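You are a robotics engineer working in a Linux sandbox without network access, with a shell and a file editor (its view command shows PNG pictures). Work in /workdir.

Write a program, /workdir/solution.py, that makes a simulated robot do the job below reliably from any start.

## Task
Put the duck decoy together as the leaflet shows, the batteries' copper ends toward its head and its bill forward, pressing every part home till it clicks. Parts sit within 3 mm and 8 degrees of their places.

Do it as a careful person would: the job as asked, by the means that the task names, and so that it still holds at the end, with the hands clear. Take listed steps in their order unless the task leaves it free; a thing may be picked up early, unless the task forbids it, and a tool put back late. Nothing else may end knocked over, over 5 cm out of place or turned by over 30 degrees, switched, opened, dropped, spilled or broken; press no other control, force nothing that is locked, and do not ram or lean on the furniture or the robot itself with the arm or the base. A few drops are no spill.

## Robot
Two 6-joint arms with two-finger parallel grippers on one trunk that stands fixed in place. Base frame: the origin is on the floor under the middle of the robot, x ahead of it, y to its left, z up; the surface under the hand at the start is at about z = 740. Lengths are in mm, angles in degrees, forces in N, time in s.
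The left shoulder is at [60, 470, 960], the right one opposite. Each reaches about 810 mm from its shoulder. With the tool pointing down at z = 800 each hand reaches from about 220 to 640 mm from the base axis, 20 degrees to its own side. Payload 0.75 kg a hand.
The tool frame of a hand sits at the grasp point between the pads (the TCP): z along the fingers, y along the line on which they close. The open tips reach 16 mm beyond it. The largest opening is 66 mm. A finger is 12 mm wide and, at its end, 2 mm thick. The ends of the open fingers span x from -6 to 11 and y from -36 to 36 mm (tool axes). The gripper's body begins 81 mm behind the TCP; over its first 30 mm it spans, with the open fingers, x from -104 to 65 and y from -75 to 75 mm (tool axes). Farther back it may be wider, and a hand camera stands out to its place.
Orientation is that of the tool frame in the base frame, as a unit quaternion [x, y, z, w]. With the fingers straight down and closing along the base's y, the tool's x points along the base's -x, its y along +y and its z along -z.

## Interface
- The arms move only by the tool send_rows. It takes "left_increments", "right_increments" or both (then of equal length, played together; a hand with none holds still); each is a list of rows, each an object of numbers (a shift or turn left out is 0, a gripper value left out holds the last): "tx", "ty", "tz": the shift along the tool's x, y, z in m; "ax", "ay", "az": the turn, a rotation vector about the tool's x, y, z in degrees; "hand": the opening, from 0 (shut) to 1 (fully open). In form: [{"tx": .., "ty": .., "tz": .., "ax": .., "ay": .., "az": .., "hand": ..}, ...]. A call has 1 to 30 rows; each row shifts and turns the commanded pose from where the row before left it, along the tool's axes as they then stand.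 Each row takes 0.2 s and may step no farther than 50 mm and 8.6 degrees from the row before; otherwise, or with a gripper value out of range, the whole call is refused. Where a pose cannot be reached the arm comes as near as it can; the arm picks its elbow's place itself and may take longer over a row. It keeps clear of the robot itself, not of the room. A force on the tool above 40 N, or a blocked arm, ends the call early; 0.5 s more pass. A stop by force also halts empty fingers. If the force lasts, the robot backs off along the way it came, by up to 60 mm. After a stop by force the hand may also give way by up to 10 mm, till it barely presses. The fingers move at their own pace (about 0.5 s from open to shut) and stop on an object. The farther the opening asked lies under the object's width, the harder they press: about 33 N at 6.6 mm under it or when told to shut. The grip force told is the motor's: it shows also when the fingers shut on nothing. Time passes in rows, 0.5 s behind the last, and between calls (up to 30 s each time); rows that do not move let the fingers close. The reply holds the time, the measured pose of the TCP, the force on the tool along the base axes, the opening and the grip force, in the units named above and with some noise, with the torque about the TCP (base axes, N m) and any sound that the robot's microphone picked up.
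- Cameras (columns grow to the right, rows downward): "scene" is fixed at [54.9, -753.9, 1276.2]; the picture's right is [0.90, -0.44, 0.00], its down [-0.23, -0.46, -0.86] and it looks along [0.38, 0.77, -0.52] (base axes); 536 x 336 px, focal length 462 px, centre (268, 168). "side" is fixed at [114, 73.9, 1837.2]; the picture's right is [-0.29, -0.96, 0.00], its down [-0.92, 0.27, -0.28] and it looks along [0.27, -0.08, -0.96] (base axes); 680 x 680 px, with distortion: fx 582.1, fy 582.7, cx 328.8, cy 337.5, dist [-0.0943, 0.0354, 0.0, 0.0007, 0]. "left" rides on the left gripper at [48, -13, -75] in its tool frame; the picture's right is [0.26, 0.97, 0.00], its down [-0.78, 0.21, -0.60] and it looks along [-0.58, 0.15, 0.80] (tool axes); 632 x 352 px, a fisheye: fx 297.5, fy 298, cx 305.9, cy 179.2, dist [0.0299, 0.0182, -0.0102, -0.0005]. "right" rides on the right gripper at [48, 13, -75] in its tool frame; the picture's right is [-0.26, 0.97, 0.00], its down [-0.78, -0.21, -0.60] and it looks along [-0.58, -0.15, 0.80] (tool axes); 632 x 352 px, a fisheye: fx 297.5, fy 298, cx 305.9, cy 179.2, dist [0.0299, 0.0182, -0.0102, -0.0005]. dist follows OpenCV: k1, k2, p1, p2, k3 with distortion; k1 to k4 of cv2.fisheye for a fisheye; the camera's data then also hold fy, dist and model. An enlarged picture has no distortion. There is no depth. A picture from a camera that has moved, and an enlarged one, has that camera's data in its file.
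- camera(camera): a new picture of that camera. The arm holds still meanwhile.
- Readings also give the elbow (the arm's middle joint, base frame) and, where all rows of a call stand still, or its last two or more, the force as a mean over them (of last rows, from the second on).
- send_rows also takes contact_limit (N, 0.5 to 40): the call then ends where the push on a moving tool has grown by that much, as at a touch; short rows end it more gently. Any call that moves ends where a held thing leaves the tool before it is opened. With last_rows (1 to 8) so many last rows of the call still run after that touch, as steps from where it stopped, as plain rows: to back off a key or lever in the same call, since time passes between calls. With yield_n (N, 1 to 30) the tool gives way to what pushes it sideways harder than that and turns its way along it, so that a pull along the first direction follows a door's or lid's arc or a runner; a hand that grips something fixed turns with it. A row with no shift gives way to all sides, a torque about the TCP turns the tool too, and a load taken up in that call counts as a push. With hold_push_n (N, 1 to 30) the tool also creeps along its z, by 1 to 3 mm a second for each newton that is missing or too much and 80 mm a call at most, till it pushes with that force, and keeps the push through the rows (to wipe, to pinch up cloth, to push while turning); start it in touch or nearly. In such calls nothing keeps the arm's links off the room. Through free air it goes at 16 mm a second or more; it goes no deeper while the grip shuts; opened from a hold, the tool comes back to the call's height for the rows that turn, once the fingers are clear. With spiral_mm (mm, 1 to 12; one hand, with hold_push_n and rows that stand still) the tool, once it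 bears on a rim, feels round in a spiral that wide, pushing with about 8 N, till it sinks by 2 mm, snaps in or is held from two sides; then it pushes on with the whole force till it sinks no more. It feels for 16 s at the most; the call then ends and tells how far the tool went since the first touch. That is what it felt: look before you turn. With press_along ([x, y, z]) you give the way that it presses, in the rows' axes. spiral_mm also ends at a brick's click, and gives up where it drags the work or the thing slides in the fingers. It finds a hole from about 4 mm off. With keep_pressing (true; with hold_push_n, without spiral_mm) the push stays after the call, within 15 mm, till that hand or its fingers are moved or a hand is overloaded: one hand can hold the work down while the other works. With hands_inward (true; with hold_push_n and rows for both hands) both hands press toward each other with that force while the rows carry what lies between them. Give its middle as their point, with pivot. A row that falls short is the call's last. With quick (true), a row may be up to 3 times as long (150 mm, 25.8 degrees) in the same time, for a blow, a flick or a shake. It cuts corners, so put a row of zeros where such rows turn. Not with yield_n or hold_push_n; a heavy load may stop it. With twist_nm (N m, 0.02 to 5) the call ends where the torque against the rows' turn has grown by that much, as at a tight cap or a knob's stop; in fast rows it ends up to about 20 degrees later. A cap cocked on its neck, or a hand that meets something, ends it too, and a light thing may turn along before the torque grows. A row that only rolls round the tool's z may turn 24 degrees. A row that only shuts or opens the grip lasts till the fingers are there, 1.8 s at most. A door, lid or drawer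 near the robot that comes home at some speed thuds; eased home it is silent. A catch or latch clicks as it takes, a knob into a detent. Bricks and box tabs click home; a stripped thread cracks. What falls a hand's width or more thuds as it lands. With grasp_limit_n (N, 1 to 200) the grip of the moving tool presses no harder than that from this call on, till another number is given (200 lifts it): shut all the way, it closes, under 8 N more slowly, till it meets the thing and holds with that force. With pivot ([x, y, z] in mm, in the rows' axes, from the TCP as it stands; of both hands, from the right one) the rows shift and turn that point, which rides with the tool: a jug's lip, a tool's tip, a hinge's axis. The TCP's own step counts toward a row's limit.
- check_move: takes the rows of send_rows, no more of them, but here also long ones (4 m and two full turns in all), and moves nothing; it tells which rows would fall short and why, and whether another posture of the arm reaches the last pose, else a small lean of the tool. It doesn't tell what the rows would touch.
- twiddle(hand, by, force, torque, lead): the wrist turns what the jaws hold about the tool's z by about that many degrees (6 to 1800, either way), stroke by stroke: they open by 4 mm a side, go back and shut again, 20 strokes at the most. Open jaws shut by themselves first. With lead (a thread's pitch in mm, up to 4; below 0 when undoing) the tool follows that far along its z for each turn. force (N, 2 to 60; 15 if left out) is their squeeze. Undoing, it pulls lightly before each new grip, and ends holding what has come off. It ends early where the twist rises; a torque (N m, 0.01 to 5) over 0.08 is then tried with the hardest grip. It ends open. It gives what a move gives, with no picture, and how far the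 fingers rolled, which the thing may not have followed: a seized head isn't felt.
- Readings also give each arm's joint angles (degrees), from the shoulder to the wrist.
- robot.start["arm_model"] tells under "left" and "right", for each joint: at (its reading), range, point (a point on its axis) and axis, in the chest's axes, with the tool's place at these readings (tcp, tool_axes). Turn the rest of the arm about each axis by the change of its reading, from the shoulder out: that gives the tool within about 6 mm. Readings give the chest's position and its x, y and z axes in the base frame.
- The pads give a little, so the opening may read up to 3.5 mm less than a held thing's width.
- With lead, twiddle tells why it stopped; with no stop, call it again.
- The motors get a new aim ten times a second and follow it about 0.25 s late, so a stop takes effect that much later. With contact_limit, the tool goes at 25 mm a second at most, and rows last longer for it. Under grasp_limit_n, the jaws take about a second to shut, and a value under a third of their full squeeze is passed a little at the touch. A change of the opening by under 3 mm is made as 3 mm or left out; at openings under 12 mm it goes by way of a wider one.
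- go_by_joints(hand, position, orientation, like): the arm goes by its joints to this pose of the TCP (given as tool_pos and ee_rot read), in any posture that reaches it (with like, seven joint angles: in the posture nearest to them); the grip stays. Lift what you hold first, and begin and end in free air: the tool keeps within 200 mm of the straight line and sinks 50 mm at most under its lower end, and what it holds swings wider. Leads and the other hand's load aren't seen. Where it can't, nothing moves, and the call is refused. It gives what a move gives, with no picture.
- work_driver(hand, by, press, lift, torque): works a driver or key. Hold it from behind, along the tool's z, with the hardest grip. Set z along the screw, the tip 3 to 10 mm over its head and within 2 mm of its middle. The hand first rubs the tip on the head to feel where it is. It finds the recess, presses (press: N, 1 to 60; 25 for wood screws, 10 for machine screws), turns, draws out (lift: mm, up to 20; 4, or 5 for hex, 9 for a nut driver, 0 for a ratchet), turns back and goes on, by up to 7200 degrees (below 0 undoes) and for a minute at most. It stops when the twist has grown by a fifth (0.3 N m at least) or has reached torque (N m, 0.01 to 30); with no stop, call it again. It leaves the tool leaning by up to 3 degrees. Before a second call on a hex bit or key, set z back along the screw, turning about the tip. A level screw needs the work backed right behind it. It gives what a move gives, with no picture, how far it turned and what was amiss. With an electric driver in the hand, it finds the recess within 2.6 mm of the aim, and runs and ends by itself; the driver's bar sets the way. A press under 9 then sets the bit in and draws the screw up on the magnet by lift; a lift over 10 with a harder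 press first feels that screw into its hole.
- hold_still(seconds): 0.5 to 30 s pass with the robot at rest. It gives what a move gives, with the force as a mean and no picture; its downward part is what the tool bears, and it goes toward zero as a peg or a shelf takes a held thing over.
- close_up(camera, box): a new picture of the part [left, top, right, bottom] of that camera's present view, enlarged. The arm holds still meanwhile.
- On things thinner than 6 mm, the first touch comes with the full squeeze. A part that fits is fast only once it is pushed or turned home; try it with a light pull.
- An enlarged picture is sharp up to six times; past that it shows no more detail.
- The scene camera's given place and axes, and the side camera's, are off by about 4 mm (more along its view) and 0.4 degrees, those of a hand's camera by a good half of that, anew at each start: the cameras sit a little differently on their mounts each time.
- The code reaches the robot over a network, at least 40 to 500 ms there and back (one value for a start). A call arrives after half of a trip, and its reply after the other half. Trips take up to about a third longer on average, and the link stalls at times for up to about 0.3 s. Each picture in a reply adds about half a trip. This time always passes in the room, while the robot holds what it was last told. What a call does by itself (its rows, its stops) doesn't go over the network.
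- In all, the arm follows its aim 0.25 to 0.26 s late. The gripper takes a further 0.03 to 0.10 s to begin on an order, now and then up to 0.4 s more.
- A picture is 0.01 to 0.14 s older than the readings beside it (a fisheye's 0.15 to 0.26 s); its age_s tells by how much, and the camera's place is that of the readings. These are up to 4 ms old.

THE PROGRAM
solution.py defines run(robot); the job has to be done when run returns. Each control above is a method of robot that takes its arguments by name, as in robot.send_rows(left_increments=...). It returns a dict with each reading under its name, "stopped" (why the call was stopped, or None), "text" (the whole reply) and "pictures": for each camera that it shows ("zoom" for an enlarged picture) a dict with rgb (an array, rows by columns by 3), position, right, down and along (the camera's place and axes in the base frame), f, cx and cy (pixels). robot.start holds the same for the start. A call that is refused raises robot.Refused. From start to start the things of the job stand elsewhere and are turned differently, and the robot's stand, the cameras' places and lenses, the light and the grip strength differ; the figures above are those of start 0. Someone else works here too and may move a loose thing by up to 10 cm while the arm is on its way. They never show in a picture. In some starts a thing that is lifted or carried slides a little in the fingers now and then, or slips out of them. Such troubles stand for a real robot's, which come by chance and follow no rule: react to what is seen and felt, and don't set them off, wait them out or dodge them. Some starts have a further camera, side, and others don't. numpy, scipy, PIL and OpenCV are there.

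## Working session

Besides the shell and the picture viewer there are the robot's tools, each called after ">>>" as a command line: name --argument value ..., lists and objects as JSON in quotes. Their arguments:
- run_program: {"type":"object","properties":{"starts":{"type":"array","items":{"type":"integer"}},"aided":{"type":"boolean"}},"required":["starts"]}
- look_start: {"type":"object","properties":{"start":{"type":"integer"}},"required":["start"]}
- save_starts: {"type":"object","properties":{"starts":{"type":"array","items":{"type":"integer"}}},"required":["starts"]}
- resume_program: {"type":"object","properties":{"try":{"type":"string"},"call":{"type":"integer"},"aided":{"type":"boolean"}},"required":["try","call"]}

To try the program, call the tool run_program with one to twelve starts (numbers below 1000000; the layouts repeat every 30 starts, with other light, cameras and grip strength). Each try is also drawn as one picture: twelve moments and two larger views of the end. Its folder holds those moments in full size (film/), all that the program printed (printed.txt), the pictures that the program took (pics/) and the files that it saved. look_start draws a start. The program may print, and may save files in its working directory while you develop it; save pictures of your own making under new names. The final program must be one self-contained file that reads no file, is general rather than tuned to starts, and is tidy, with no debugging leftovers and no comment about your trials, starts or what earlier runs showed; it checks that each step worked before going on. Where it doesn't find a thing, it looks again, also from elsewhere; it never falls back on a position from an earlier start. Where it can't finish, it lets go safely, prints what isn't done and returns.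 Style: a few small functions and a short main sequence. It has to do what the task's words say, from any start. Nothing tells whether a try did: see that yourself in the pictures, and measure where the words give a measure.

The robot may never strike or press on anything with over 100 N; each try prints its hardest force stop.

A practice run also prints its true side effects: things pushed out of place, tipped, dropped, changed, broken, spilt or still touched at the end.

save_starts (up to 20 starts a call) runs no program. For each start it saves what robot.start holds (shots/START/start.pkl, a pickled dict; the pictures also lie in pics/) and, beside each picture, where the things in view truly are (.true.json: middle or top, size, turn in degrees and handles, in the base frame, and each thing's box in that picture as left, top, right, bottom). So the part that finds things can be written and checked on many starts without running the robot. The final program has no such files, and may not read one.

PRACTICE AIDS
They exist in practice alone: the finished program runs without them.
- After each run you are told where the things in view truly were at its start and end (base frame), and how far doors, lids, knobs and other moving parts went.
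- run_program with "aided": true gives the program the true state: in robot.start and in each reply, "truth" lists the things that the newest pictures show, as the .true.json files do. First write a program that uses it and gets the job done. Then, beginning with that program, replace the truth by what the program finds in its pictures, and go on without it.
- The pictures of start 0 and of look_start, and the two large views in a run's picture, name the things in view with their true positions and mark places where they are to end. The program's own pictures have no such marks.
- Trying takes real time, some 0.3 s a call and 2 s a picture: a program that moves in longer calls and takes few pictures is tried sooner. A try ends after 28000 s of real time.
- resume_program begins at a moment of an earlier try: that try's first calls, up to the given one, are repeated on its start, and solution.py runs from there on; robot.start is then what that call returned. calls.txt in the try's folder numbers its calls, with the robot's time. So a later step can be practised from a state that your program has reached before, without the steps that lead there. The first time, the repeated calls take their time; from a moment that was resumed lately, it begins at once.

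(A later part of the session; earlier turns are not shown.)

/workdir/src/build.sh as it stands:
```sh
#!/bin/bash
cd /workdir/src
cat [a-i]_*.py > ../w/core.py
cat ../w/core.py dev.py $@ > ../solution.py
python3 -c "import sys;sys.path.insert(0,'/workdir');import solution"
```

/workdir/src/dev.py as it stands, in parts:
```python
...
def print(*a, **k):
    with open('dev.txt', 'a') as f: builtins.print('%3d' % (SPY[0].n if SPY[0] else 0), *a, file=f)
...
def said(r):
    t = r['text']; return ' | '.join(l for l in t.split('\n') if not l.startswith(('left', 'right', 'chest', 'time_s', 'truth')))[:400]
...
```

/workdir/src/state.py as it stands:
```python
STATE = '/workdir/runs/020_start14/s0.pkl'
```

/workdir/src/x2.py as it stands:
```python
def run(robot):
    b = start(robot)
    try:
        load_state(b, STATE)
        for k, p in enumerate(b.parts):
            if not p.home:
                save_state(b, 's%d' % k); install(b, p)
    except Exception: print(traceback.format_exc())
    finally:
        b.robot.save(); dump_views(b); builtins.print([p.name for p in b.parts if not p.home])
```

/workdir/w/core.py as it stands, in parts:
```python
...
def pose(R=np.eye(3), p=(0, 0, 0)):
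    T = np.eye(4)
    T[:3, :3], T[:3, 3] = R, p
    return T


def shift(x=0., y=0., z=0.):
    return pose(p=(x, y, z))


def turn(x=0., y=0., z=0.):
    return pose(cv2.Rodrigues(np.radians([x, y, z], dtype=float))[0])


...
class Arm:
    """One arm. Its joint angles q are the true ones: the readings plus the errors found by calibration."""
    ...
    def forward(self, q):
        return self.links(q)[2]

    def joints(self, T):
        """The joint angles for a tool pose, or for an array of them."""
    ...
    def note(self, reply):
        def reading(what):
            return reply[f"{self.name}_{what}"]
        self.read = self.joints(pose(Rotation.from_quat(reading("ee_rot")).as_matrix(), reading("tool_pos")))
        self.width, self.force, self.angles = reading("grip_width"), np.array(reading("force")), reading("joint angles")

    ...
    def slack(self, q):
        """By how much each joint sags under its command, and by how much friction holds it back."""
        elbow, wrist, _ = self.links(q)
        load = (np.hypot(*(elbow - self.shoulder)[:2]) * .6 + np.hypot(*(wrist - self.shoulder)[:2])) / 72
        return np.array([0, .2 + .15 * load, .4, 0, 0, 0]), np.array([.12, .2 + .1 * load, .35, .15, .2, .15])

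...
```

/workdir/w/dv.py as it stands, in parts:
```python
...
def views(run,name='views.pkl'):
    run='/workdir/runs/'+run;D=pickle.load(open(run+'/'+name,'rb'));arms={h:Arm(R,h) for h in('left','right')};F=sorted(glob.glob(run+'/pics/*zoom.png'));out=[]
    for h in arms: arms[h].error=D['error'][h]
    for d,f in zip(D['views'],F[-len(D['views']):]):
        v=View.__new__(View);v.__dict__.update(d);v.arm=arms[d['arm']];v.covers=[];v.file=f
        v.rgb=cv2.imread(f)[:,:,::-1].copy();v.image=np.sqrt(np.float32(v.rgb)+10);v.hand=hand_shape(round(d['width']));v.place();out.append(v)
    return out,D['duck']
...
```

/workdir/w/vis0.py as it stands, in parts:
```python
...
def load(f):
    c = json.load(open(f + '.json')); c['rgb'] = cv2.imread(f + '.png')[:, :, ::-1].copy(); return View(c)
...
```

View /workdir/w/a.png

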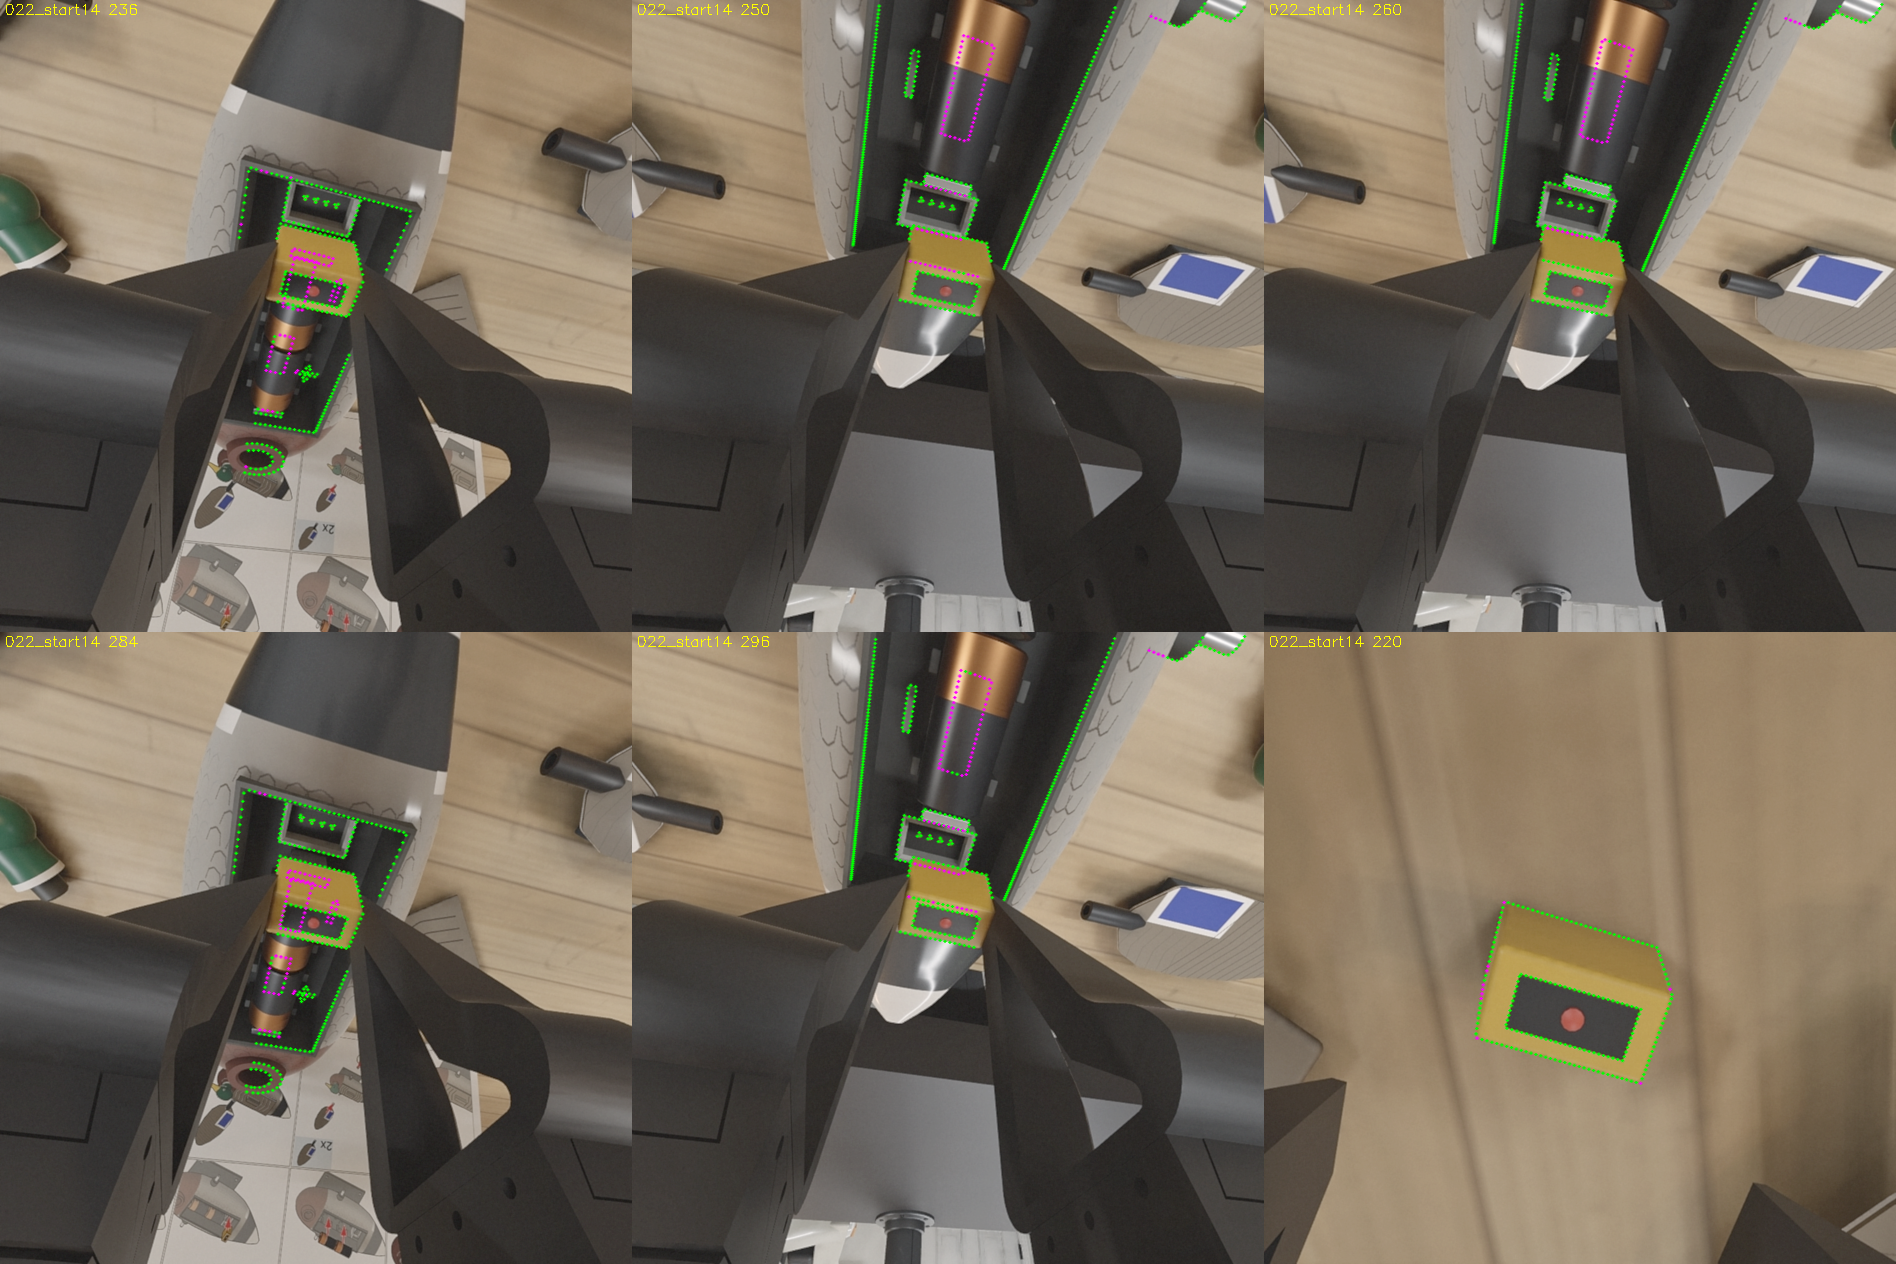

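```bash
cd /workdir/w; python3 - <<'E'
from dv import *
D=pickle.load(open('../runs/022_start14/views.pkl','rb'));M={h:np.median([v['mount'][:3,3] for v in D['views'] if v['arm']==h],axis=0) for h in('left','right')}
print(M);print(np.array([np.linalg.norm(v['mount'][:3,3]-M[v['arm']]) for v in D['views']]).round(1))
L=pickle.load(open('../runs/022_start14/log.pkl','rb'));a=Arm(R,'left')
T=pose(np.eye(3));
s0=pickle.load(open('../runs/020_start14/s0.pkl','rb'));T=a.forward(s0['arms'][1]['aim']);last=None
for d in L:
    if d['call']=='send_rows' and 'left_increments' in d['args']:
        q0=a.joints(T)
        for r in d['args']['left_increments']:
            T=T@shift(*[r.get(k,0)*1000 for k in('tx','ty','tz')])@turn(*[r.get(k,0) for k in('ax','ay','az')])
        r0=a.read;a.note(d)
        if 249<=d['n']<=270 or 106<=d['n']<=116: print(d['n'],len(d['args']['left_increments']),'daim',a.joints(T)-q0,'dq',a.read-r0,'lead',a.joints(T)-a.read)
print(a.read,a.slack(a.read))
E
```

```text
{'left': array([ 47.77, -12.  , -75.52]), 'right': array([ 47.55,  12.57, -74.26])}
[0.5 0.6 0.3 0.5 0.8 0.3 0.3 0.3 0.4 0.5 1.  1.1 0.7 0.5 0.6 0.4 0.6 0.4 1.3 1.6 1.3 1.7 1.6 0.7 0.3 0.  0.4 0.7 0.1 1.7 1.6 0.6 0.2 1.4 1.9 0.5 0.4 1.2 1.6 0.5 0.5 0.7]
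106 4 daim [ 0.31  0.6   3.39 -0.04 -3.25  0.56] dq [ 0.28  0.72  2.41 -0.1  -3.05  0.35] lead [ 0.16 -0.58  0.55  0.24 -0.45  0.1 ]
107 2 daim [ 0.   -1.5   0.6  -0.   -0.25  0.  ] dq [ 0.02 -0.04  0.15 -0.   -0.11  0.02] lead [ 0.14 -2.04  1.    0.24 -0.58  0.08]
108 2 daim [-0.   -0.06  0.45  0.   -0.    0.  ] dq [-0.04  0.09  0.94  0.15 -0.38 -0.06] lead [ 0.18 -2.2   0.51  0.09 -0.2   0.13]
109 2 daim [ 0.06 -0.15 -0.91 -0.    0.49  0.  ] dq [ 0.02 -0.03  0.01 -0.    0.18  0.02] lead [ 0.22 -2.32 -0.42  0.09  0.11  0.11]
110 2 daim [ 0.   -0.12 -0.51 -0.    0.   -0.  ] dq [ 0.02  0.06 -1.1   0.09  0.63 -0.01] lead [ 0.2  -2.51  0.18 -0.   -0.52  0.12]
111 2 daim [-0.   -0.19  1.02 -0.33 -0.8   0.  ] dq [ 0.05 -0.23  0.95 -0.16 -1.36  0.1 ] lead [ 0.15 -2.47  0.25 -0.17  0.04  0.03]
112 2 daim [ 0.   -0.   -0.77  0.    1.04  0.  ] dq [-0.03  0.1  -0.47 -0.34  1.34 -0.09] lead [ 0.18 -2.57 -0.05  0.16 -0.26  0.12]
113 2 daim [-0.   -0.    0.54  0.53 -0.78  0.  ] dq [-0.   -0.06 -0.08  0.25 -0.43  0.07] lead [ 0.18 -2.51  0.57  0.44 -0.61  0.05]
114 8 daim [-0.06  2.45  0.55 -0.19 -1.09 -0.01] dq [ 0.02  0.5   0.65  0.08 -1.23  0.03] lead [ 0.1  -0.56  0.47  0.17 -0.47  0.01]
115 4 daim [-0.    0.58  1.07  0.   -1.65 -0.31] dq [-0.02  0.38  1.45 -0.   -1.99 -0.11] lead [ 0.12 -0.36  0.09  0.17 -0.13 -0.19]
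116 3 daim [ 0.    0.46  0.7   0.   -1.17 -0.01] dq [ 0.01  0.29  0.99 -0.   -1.28 -0.09] lead [ 0.12 -0.18 -0.2   0.18 -0.02 -0.12]
249 26 daim [  -1.28    3.24    0.52    3.4    -0.22 -181.65] dq [  -1.19    0.74   -0.12    3.4    -0.01 -181.86] lead [ 0.01 -0.6   0.4   0.17 -0.4   0.11]
251 5 daim [ 0.68  1.93  4.01 -1.55 -6.02  0.33] dq [ 0.28  1.76  3.79 -1.24 -5.74  0.02] lead [ 0.42 -0.43  0.63 -0.14 -0.68  0.42]
252 2 daim [ 0.3   0.    0.68  0.   -0.48  0.  ] dq [ 0.38  0.05  0.88 -0.16 -0.74  0.11] lead [ 0.33 -0.48  0.43  0.02 -0.42  0.31]
253 2 daim [-0.23 -1.31 -0.62  0.35  0.5   0.  ] dq [ 0.04  0.03 -0.17  0.29  0.36  0.15] lead [ 0.06 -1.82 -0.02  0.08 -0.29  0.16]
254 2 daim [-0.12 -0.09  0.    0.   -0.    0.  ] dq [-0.02 -0.02 -0.15  0.    0.17 -0.02] lead [-0.04 -1.89  0.14  0.08 -0.46  0.18]
255 2 daim [-0.1  -0.07  0.55 -0.   -0.51  0.  ] dq [-0.13 -0.04 -0.02  0.08 -0.04 -0.04] lead [-0.02 -1.93  0.7   0.   -0.93  0.22]
256 6 daim [-0.08  2.15  0.07 -0.35 -0.86 -0.01] dq [-0.12  0.39  0.49 -0.19 -1.59 -0.15] lead [ 0.03 -0.16  0.28 -0.16 -0.2   0.36]
257 9 daim [-0.15 -5.61 -5.89 -0.01  8.55 -0.15] dq [-0.06 -2.8  -5.52 -0.23  8.83  0.08] lead [-0.06 -2.98 -0.09  0.06 -0.48  0.13]
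259 4 daim [ 0.03  0.45  1.96  0.54 -1.62 -0.11] dq [-0.03 -0.03  1.7   0.4  -1.8   0.01] lead [ 0.   -2.5   0.16  0.2  -0.3   0.01]
261 6 daim [ 0.32  4.52  3.31 -0.08 -5.74  0.19] dq [ 0.17  2.17  3.2  -0.07 -5.69  0.16] lead [ 0.15 -0.16  0.27  0.18 -0.34  0.04]
262 2 daim [-0.    0.26  0.32 -0.   -0.14 -0.  ] dq [-0.03  0.38  0.31  0.06 -0.2  -0.04] lead [ 0.18 -0.27  0.29  0.12 -0.28  0.08]
263 2 daim [ 0.06 -1.36 -0.   -0.   -0.    0.  ] dq [ 0.04  0.07 -0.06 -0.08  0.08  0.07] lead [ 0.2  -1.7   0.35  0.2  -0.36  0.01]
264 2 daim [ 0.   -0.18  0.07 -0.    0.    0.  ] dq [ 0.01 -0.02  0.01  0.    0.01  0.01] lead [ 0.19 -1.86  0.41  0.2  -0.37  0.  ]
265 2 daim [ 0.   -0.16 -0.    0.    0.    0.  ] dq [ 0.01 -0.05  0.06 -0.   -0.01  0.01] lead [ 0.18 -1.98  0.35  0.2  -0.36 -0.01]
266 2 daim [ 0.   -0.12  0.   -0.    0.    0.  ] dq [ 0.   -0.06  0.01  0.17  0.02 -0.06] lead [ 0.18 -2.04  0.34  0.03 -0.38  0.06]
267 2 daim [ 0.   -0.06 -0.    0.    0.    0.  ] dq [ 0.04 -0.03  0.05 -0.1  -0.09  0.08] lead [ 0.13 -2.07  0.28  0.13 -0.28 -0.03]
268 2 daim [0. 0. 0. 0. 0. 0.] dq [ 0.01 -0.03  0.    0.    0.02  0.01] lead [ 0.12 -2.05  0.28  0.12 -0.31 -0.03]
269 7 daim [-0.06  2.3   0.28  0.01 -1.21 -0.31] dq [-0.05  0.47  0.11  0.03 -0.99 -0.28] lead [ 0.12 -0.22  0.45  0.1  -0.52 -0.07]
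270 9 daim [ 0.   -5.56 -6.05  0.02  8.87  0.  ] dq [ 0.03 -2.99 -5.22  0.15  8.43 -0.23] lead [ 0.09 -2.79 -0.39 -0.03 -0.09  0.17]
[  50.86   28.78   75.19    0.87   75.53 -128.78] (array([0.  , 1.46, 0.4 , 0.  , 0.  , 0.  ]), array([0.12, 1.04, 0.35, 0.15, 0.2 , 0.15]))
```

```bash
cd /workdir/src; cat > x4.py <<'E'
def run(robot):
    def go(**k):
        t=time.time();r=robot.send_rows(**k);builtins.print(r['time_s'],r['left_tool_pos'],r['left_force'],r['left_grip_width'],r.get('heard'),'%.1f'%(time.time()-t),said(r));return r
    go(left_increments=[{}])
    go(left_increments=[{}]*3,hold_push_n=15,spiral_mm=3)
    go(left_increments=[{}])
    go(left_increments=[{}]*10,hold_push_n=25)
    go(left_increments=[{}])
    go(left_increments=[{'hand':.5},{}])
    go(left_increments=[{'tz':-.02}]*3)
    robot.close_up(camera='left',box=[200,50,420,270])
E
./build.sh x4.py; sed -n '243,246p' ../runs/022_start14/calls.txt
```

```text
243 536.3 s send_rows
244 537.5 s send_rows
245 539.9 s send_rows
246 541.1 s send_rows
```

>>> resume_program --try "022_start14" --call 244

```text
start 14: the program ran to its end; ended at 560 s after 8 calls; force stops 0; side effects: none; picture: runs/023_start14/film.png
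truly, at the start (base frame, mm): decoy battery middle [529.0, -147.0, 756.0], turned -167.0 degrees; decoy battery middle [464.0, -83.0, 753.0], turned -101.0 degrees; remote receiver middle [567.0, 422.0, 747.0], turned 78.0 degrees; battery hatch middle [496.0, 254.0, 752.0], turned -137.0 degrees; duck head middle [451.0, -200.0, 759.0], turned -58.0 degrees; decoy wing middle [316.0, 340.0, 759.0], turned 0.0 degrees; decoy wing middle [316.0, -150.0, 759.0], turned 180.0 degrees; duck decoy leaflet middle [707.0, 153.0, 873.0], turned -88.0 degrees
truly, at the end (base frame, mm): decoy battery middle [411.0, 95.0, 849.0], turned 0.0 degrees; decoy battery middle [463.0, 95.0, 849.0], turned 0.0 degrees; remote receiver middle [366.0, 95.0, 844.0], turned 0.0 degrees; battery hatch middle [496.0, 254.0, 752.0], turned -137.0 degrees; duck head middle [473.0, -124.0, 759.0], turned -58.0 degrees; decoy wing middle [316.0, 340.0, 759.0], turned 0.0 degrees; decoy wing middle [316.0, -150.0, 759.0], turned 180.0 degrees; brown fuse middle [323.0, -515.0, 762.0], turned 0.0 degrees; duck decoy leaflet middle [707.0, 153.0, 873.0], turned -88.0 degrees; yellow fuse middle [363.0, -515.0, 762.0], turned 0.0 degrees; green fuse middle [403.0, -515.0, 762.0], turned 0.0 degrees; orange fuse middle [443.0, -515.0, 762.0], turned 0.0 degrees; red fuse middle [483.0, -515.0, 762.0], turned 0.0 degrees; white fuse middle [523.0, -515.0, 762.0], turned 0.0 degrees; fuse block lid middle [550.0, -720.0, 767.0], turned -90.0 degrees
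537.9 [367.0, 94.2, 874.4] [2.5, -1.8, -0.6] 24.7 None 0.8 
550.1 [365.7, 93.0, 861.5] [-0.4, -0.1, 4.8] 24.7 snap 10.7 the left tool went since the first touch: [-2.7, 0.6, -10.5] | heard: snap | stopped in row 3 (left hand): it sank and bears again, or is held from two sides; the commanded pose is now the measured one
551.1 [365.7, 93.1, 861.5] [0.3, -0.5, 3.5] 24.7 None 0.9 
554.0 [366.0, 92.9, 861.2] [-11.3, 11.8, 25.1] 25.0 None 2.5 
555.2 [366.0, 92.9, 861.2] [-10.1, 12.2, 24.6] 25.0 None 0.9 
557.7 [365.6, 93.1, 861.4] [-1.2, -0.8, -0.6] 32.9 None 1.9 
559.2 [361.8, 97.4, 887.1] [0.1, 0.3, -1.9] 32.9 None 1.0
```

```bash
cd /workdir/src; ls -la; wc -l *.py; cat build.sh res.sh; cat a_geometry.py b_vision.py
```

```text
total 124
drwxr-xr-x 2 agent agent 4096 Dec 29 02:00 .
drwxr-xr-x 8 agent agent 4096 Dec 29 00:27 ..
-rw-r--r-- 1 agent agent 6007 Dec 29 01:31 a_geometry.py
-rw-r--r-- 1 agent agent 6563 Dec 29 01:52 b_vision.py
-rwxr-xr-x 1 agent agent  172 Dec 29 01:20 build.sh
-rw-r--r-- 1 agent agent 6538 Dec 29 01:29 c_models.py
-rw-r--r-- 1 agent agent 8702 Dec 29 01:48 d_arm.py
-rw-r--r-- 1 agent agent 3747 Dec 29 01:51 dev.py
-rw-r--r-- 1 agent agent 9004 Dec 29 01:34 e_bench.py
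-rw-r--r-- 1 agent agent 3723 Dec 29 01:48 f_parts.py
-rw-r--r-- 1 agent agent 4645 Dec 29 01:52 g_plan.py
-rw-r--r-- 1 agent agent 5761 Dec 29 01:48 h_find.py
-rw-r--r-- 1 agent agent 7204 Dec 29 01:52 i_handle.py
-rwxr-xr-x 1 agent agent  206 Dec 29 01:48 res.sh
-rw-r--r-- 1 agent agent   43 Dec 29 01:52 state.py
-rw-r--r-- 1 agent agent 1664 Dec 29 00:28 x1.py
-rw-r--r-- 1 agent agent  358 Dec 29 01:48 x2.py
-rw-r--r-- 1 agent agent  400 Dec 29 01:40 x3.py
-rw-r--r-- 1 agent agent  545 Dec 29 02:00 x4.py
-rw-r--r-- 1 agent agent 4344 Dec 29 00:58 xlib.py
  155 a_geometry.py
  126 b_vision.py
   98 c_models.py
  167 d_arm.py
   63 dev.py
  162 e_bench.py
   65 f_parts.py
   84 g_plan.py
  111 h_find.py
  154 i_handle.py
    1 state.py
   25 x1.py
   10 x2.py
   13 x3.py
   11 x4.py
   73 xlib.py
 1318 total
#!/bin/bash
cd /workdir/src
cat [a-i]_*.py > ../w/core.py
cat ../w/core.py dev.py $@ > ../solution.py
python3 -c "import sys;sys.path.insert(0,'/workdir');import solution"
#!/bin/bash
cd /workdir/src; echo "STATE = '/workdir/runs/$1/$2.pkl'" > state.py; ./build.sh state.py x2.py; python3 -c "
import pickle;print('call',pickle.load(open('/workdir/runs/$1/$2.pkl','rb'))['n'])"
"""Assembles the duck decoy: batteries, receiver, hatch, head and wings, in the leaflet's order.

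Lengths are in mm and angles in degrees. A pose is a 4 x 4 matrix, in the base frame unless it says otherwise.
"""
from collections import namedtuple
from functools import lru_cache
from itertools import product

import cv2
import numpy as np
from scipy.ndimage import gaussian_filter, gaussian_filter1d
from scipy.optimize import least_squares
from scipy.sparse.csgraph import dijkstra
from scipy.spatial import ConvexHull
from scipy.spatial.transform import Rotation


class Trouble(Exception):
    """A step did not work."""


# ---------------------------------------------------------------- poses

def pose(R=np.eye(3), p=(0, 0, 0)):
    T = np.eye(4)
    T[:3, :3], T[:3, 3] = R, p
    return T


def shift(x=0., y=0., z=0.):
    return pose(p=(x, y, z))


def turn(x=0., y=0., z=0.):
    return pose(cv2.Rodrigues(np.radians([x, y, z], dtype=float))[0])


def inv(T):
    return pose(T[:3, :3].T, -T[:3, :3].T @ T[:3, 3])


def carry(T, points):
    return np.asarray(points, float) @ T[:3, :3].T + T[:3, 3]


def unit(v):
    return v / np.maximum(np.linalg.norm(v, axis=-1, keepdims=True), 1e-9)


def nudge(T, d):
    """T shifted by d[:3] and turned about its own origin by d[3:], both along the outer axes."""
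    return pose(turn(*d[3:])[:3, :3] @ T[:3, :3], T[:3, 3] + d[:3])


def gap(A, B):
    """The nudge that takes B to A."""
    return np.r_[A[:3, 3] - B[:3, 3], np.degrees(Rotation.from_matrix(A[:3, :3] @ B[:3, :3].T).as_rotvec())]


def apart(A, B):
    """Distance and angle between two poses."""
    return np.linalg.norm(gap(A, B).reshape(2, 3), axis=1)


# ---------------------------------------------------------------- shapes

def box(x, y, z):
    return np.array(list(product(x, y, z)), float)


def rect(x, y, z):
    return box(x, y, [z])[[0, 2, 3, 1]]


def ring(axis, centre, a, b=None, n=28):
    """A circle or ellipse round the axis 0, 1 or 2."""
    t = np.linspace(0, 2 * np.pi, n, endpoint=False)
    return np.roll(np.c_[a * np.cos(t), (b or a) * np.sin(t), 0 * t], axis + 1, axis=1) + centre


def rod(axis, centre, ends, radius):
    return np.vstack([ring(axis, centre + np.eye(3)[axis] * end, radius) for end in ends])


class Solid:
    """A convex body. With a tint, its outline is looked for in pictures."""

    def __init__(self, points, tint=None):
        hull = ConvexHull(points)
        self.points, self.faces, self.tint = hull.points[hull.vertices], hull.points[hull.simplices], tint
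        self.planes = np.unique(hull.equations.round(4), axis=0)
        self.low, self.high = hull.min_bound, hull.max_bound

    def hides(self, eye, points, slack):
        a = self.planes[:, :3] @ eye + self.planes[:, 3] + slack
        b = (points - eye) @ self.planes[:, :3].T
        t = -a / np.where(np.abs(b) < 1e-9, 1e-9, b)
        return np.where(b < 0, t, 0).max(1) < np.minimum(np.where(b >= 0, t, 1).min(1), 1)

    def distance(self, points, limit):
        near = points[np.all((points > self.low - limit) & (points < self.high + limit), axis=1)]
        return (near @ self.planes[:, :3].T + self.planes[:, 3]).max(1).min(initial=limit)


class Shape:
    """Convex solids and, for the cameras, closed lines (points, tint) on them."""

    def __init__(self, solids, lines=()):
        self.solids, self.lines = solids, list(lines)
        self.points = np.vstack([s.points for s in solids])
        self.middle = (self.points.min(0) + self.points.max(0)) / 2
        self.radius = np.linalg.norm(self.points - self.middle, axis=1).max()

    @lru_cache(None)
    def skin(self, spacing=9.):
        """Points all over the surface."""
        found = []
        for face in np.vstack([s.faces for s in self.solids]):
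            n = int(np.linalg.norm(face - np.roll(face, 1, 0), axis=1).max() / spacing * 1.5) + 1
            found.append(np.array([(i, j, n - i - j) for i in range(n + 1) for j in range(n + 1 - i)]) @ face / n)
        found = np.vstack(found)
        found = found[np.argsort(-np.linalg.norm(found - self.middle, axis=1))]
        return found[np.unique(np.floor(found / spacing), axis=0, return_index=True)[1]]

    def distance(self, T, points, limit):
        """How near the points come to the shape at pose T, up to limit; below 0 is inside."""
        points = carry(inv(T), points)
        points = points[np.linalg.norm(points - self.middle, axis=1) < self.radius + limit]
        return min(s.distance(points, limit) for s in self.solids) if len(points) else limit

    def hides(self, T, eye, points, slack=.3):
        eye, points = carry(inv(T), eye), carry(inv(T), points)
        return np.any([s.hides(eye, points, slack) for s in self.solids], axis=0)

    def edges(self, view, T, spacing=5.):
        """Visible edge points (shape's frame), with their outward normals in the picture and their tints."""
        lines, found = list(self.lines), []
        for s in self.solids:
            if s.tint:
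                outline = cv2.convexHull(np.float32(view.pixels(carry(T, s.points))), returnPoints=False)
                lines.append((s.points[outline[:, 0]], s.tint))
        for P, tint in lines:
            P = np.vstack([P, P[:1]])
            u = view.pixels(carry(T, P))
            step = np.diff(u, axis=0)
            sense = np.sign(np.sum(u[:-1, 0] * step[:, 1] - u[:-1, 1] * step[:, 0]))
            run = np.r_[0, np.cumsum(np.minimum(np.linalg.norm(step, axis=1), 900))]
            at = np.arange(spacing / 2, run[-1], spacing)
            k = np.searchsorted(run, at) - 1
            X = P[k] + (P[k + 1] - P[k]) * ((at - run[k]) / (run[k + 1] - run[k]))[:, None]
            found.append(np.c_[X, unit(step[k])[:, ::-1] * [sense, -sense], np.tile(tint, (len(k), 1))])
        found = np.vstack(found)
        found = found[view.shows(carry(T, found[:, :3]))]
        found = found[~self.hides(T, view.eye, carry(T, found[:, :3]))]
        return found[:, :3], found[:, 3:5], found[:, 5:]


# ---------------------------------------------------------------- seeing

class View:
    """An enlarged picture of a hand's camera, with the things that may cover others in it."""

    def __init__(self, picture, arm, covers=()):
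        u, _, v = np.linalg.svd(np.c_[picture["right"], picture["down"], picture["along"]])
        self.arm, self.read, self.covers = arm, arm.read, list(covers)
        self.mount = inv(arm.forward(arm.read)) @ pose(u @ v, picture["position"])
        self.f, self.centre = picture["f"], np.array([picture["cx"], picture["cy"]]) - .5
        self.image, self.hand = np.sqrt(np.float32(picture["rgb"]) + 10), hand_shape(round(arm.width))
        self.place()

    def poses(self, error):
        """True poses of the tool and the camera, given the arm's errors."""
        tool = self.arm.forward(self.read + error[:6])
        return tool, tool @ nudge(self.mount, error[6:])

    def place(self):
        self.tool, self.camera = self.poses(self.arm.error)
        self.eye, self.inward = self.camera[:3, 3], inv(self.camera)

    def pixels(self, points):
        X = carry(self.inward, points)
        return X[..., :2] / np.maximum(X[..., 2:], 5) * self.f + self.centre

    def rays(self, pixels):
        xy = (np.asarray(pixels) - self.centre) / self.f
        return unit(np.concatenate([xy, np.ones_like(xy[..., :1])], axis=-1)) @ self.camera[:3, :3].T

    def shows(self, points):
        u = self.pixels(points)
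        seen = np.all((u > 3) & (u < np.array(self.image.shape[1::-1]) - 4), axis=1)
        for shape, T in self.covers + [(self.hand, self.tool)]:
            seen[seen] = ~shape.hides(T, self.eye, points[seen], -1.)
        return seen & (carry(self.inward, points)[:, 2] > 15)

    def crossings(self, u, normal, tint, reach):
        """Places and strengths of the colour steps met within reach pixels along each normal."""
        t = np.arange(-reach - 4, reach + 5)[:, None]
        strips = [np.float32(u[:, None] + s * normal[:, None, ::-1] * [1, -1] + t * normal[:, None])
                  for s in (-1.5, 0, 1.5)]
        colour = np.mean([cv2.remap(self.image, m, None, cv2.INTER_LINEAR, None, cv2.BORDER_REPLICATE)
                          for m in strips], axis=0)
        fall = -gaussian_filter1d(colour, 1., axis=1, order=1)[:, 3:-3]
        fall = np.where(tint.any(1)[:, None], (fall * tint[:, None]).sum(2), np.linalg.norm(fall, axis=2))
        a, b, c = fall[:, :-2], fall[:, 1:-1], fall[:, 2:]
        peak = (b > a) & (b >= c) & (b > .06)
        at = np.arange(-reach, reach + 1) + np.where(peak, .5 * (a - c) / np.minimum(a - 2 * b + c, -1e-6), 0)
        return at, np.where(peak, b / (np.abs(b) + .25), 0)


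class Match(namedtuple("Match", "pose share count")):
    """A fitted pose, with the share of its edge points that the pictures show, and their number."""
    score = property(lambda self: (self.share - .5) * self.count)


def fit(shape, views, guess, spread, reaches=(16, 8, 4, 3), axes=np.eye(3)):
    """Draws the shape's edges onto those in the views.

    spread says how far the guess may be off, in mm along and degrees about the axes.
    """
    T, scaled = guess, np.kron(np.eye(2), axes) / spread
    prior = scaled @ scaled.T
    for reach in reaches:
        rows = []
        for view in views:
            X, normal, tint = shape.edges(view, T)
            if len(X):
                u = view.pixels(carry(T, X))
                slope = [((view.pixels(carry(nudge(T, d), X)) - u) * normal).sum(1) * 100 for d in np.eye(6) / 100]
                rows.append((np.transpose(slope), *view.crossings(u, normal, tint, reach + 2)))
        if not rows:
            return Match(guess, 0., 0)
        J, at, strength = (np.vstack(column) for column in zip(*rows))
        step, each = np.zeros(6), np.arange(len(J))
        for blur in np.geomspace(reach * .7, max(.9, reach * .2), 6):
            likely = strength * np.exp(-.5 * ((at - (J @ step)[:, None]) / blur) ** 2)
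            weight, aim = likely.max(1) / max(blur, 1.5) ** 2, at[each, likely.argmax(1)]
            step = np.linalg.solve(J.T @ (J * weight[:, None]) + prior, J.T @ (weight * aim) - prior @ gap(T, guess))
        T = nudge(T, step)
    return Match(T, np.mean(likely.max(1) > .15), len(J))


def best_fit(shape, views, guesses, *how):
    return max((fit(shape, views, T, *how) for T in guesses), key=lambda m: m.score, default=Match(None, 0., 0))


def search(shape, view, guesses, radius, keep=3, level=False):
    """Slides each guess over the picture by up to radius mm; gives the poses that match best.

    They are swung about the camera, or with level shifted at their height.
    """
    if not guesses:
        return []
    scale = view.f / np.linalg.norm(carry(guesses[len(guesses) // 2], shape.middle) - view.eye)
    coarse = int(np.clip(shape.radius * scale / 12, 2, 6))
    blur, n, found = max(1., coarse * .35), int(radius * scale / coarse) + 1, []
    smooth = cv2.GaussianBlur(view.image, (0, 0), blur)
    gx, gy = (cv2.Sobel(smooth, -1, *d, scale=blur / 8) for d in ((1, 0), (0, 1)))
    energy = np.sum(gx * gx + gy * gy, axis=2) + .03

    @lru_cache(None)
    def response(sector, tint):
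        fall = -cv2.addWeighted(gx, np.cos(sector * np.pi / 8), gy, np.sin(sector * np.pi / 8), 0)
        along = np.linalg.norm(fall, axis=2)
        along = np.clip(3 * fall @ np.float32(tint), 0, along) if any(tint) else along
        match = cv2.dilate((along ** 2 / energy) ** 2, np.ones((coarse + 1, coarse + 1)))[::coarse, ::coarse]
        return np.pad(match - match.mean(), n + 1)

    for T in guesses:
        X, normal, tint = shape.edges(view, T, 2. * coarse)
        if len(X) >= 8:
            cells = np.rint(view.pixels(carry(T, X)) / coarse).astype(int) + 1
            sectors = np.rint(np.arctan2(normal[:, 1], normal[:, 0]) * 8 / np.pi).astype(int) % 16
            score = sum(response(s, tuple(t))[y:y + 2 * n + 1, x:x + 2 * n + 1]
                        for (x, y), s, t in zip(cells, sectors, tint)) / len(X)
            slide = (np.array(np.unravel_index(score.argmax(), score.shape)[::-1]) - n) * coarse
            middle = carry(T, shape.middle)
            was, now = view.rays(view.pixels(middle) + [[0, 0], slide])
            swing = shift(*view.eye) @ turn(*np.degrees(np.cross(was, now))) @ shift(*-view.eye)
            move = shift(*(now / now[2] - was / was[2]) * (middle - view.eye)[2]) if level else swing
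            found.append((score.max(), move @ T))
    return [T for _, T in sorted(found, key=lambda f: -f[0])[:keep]]
```

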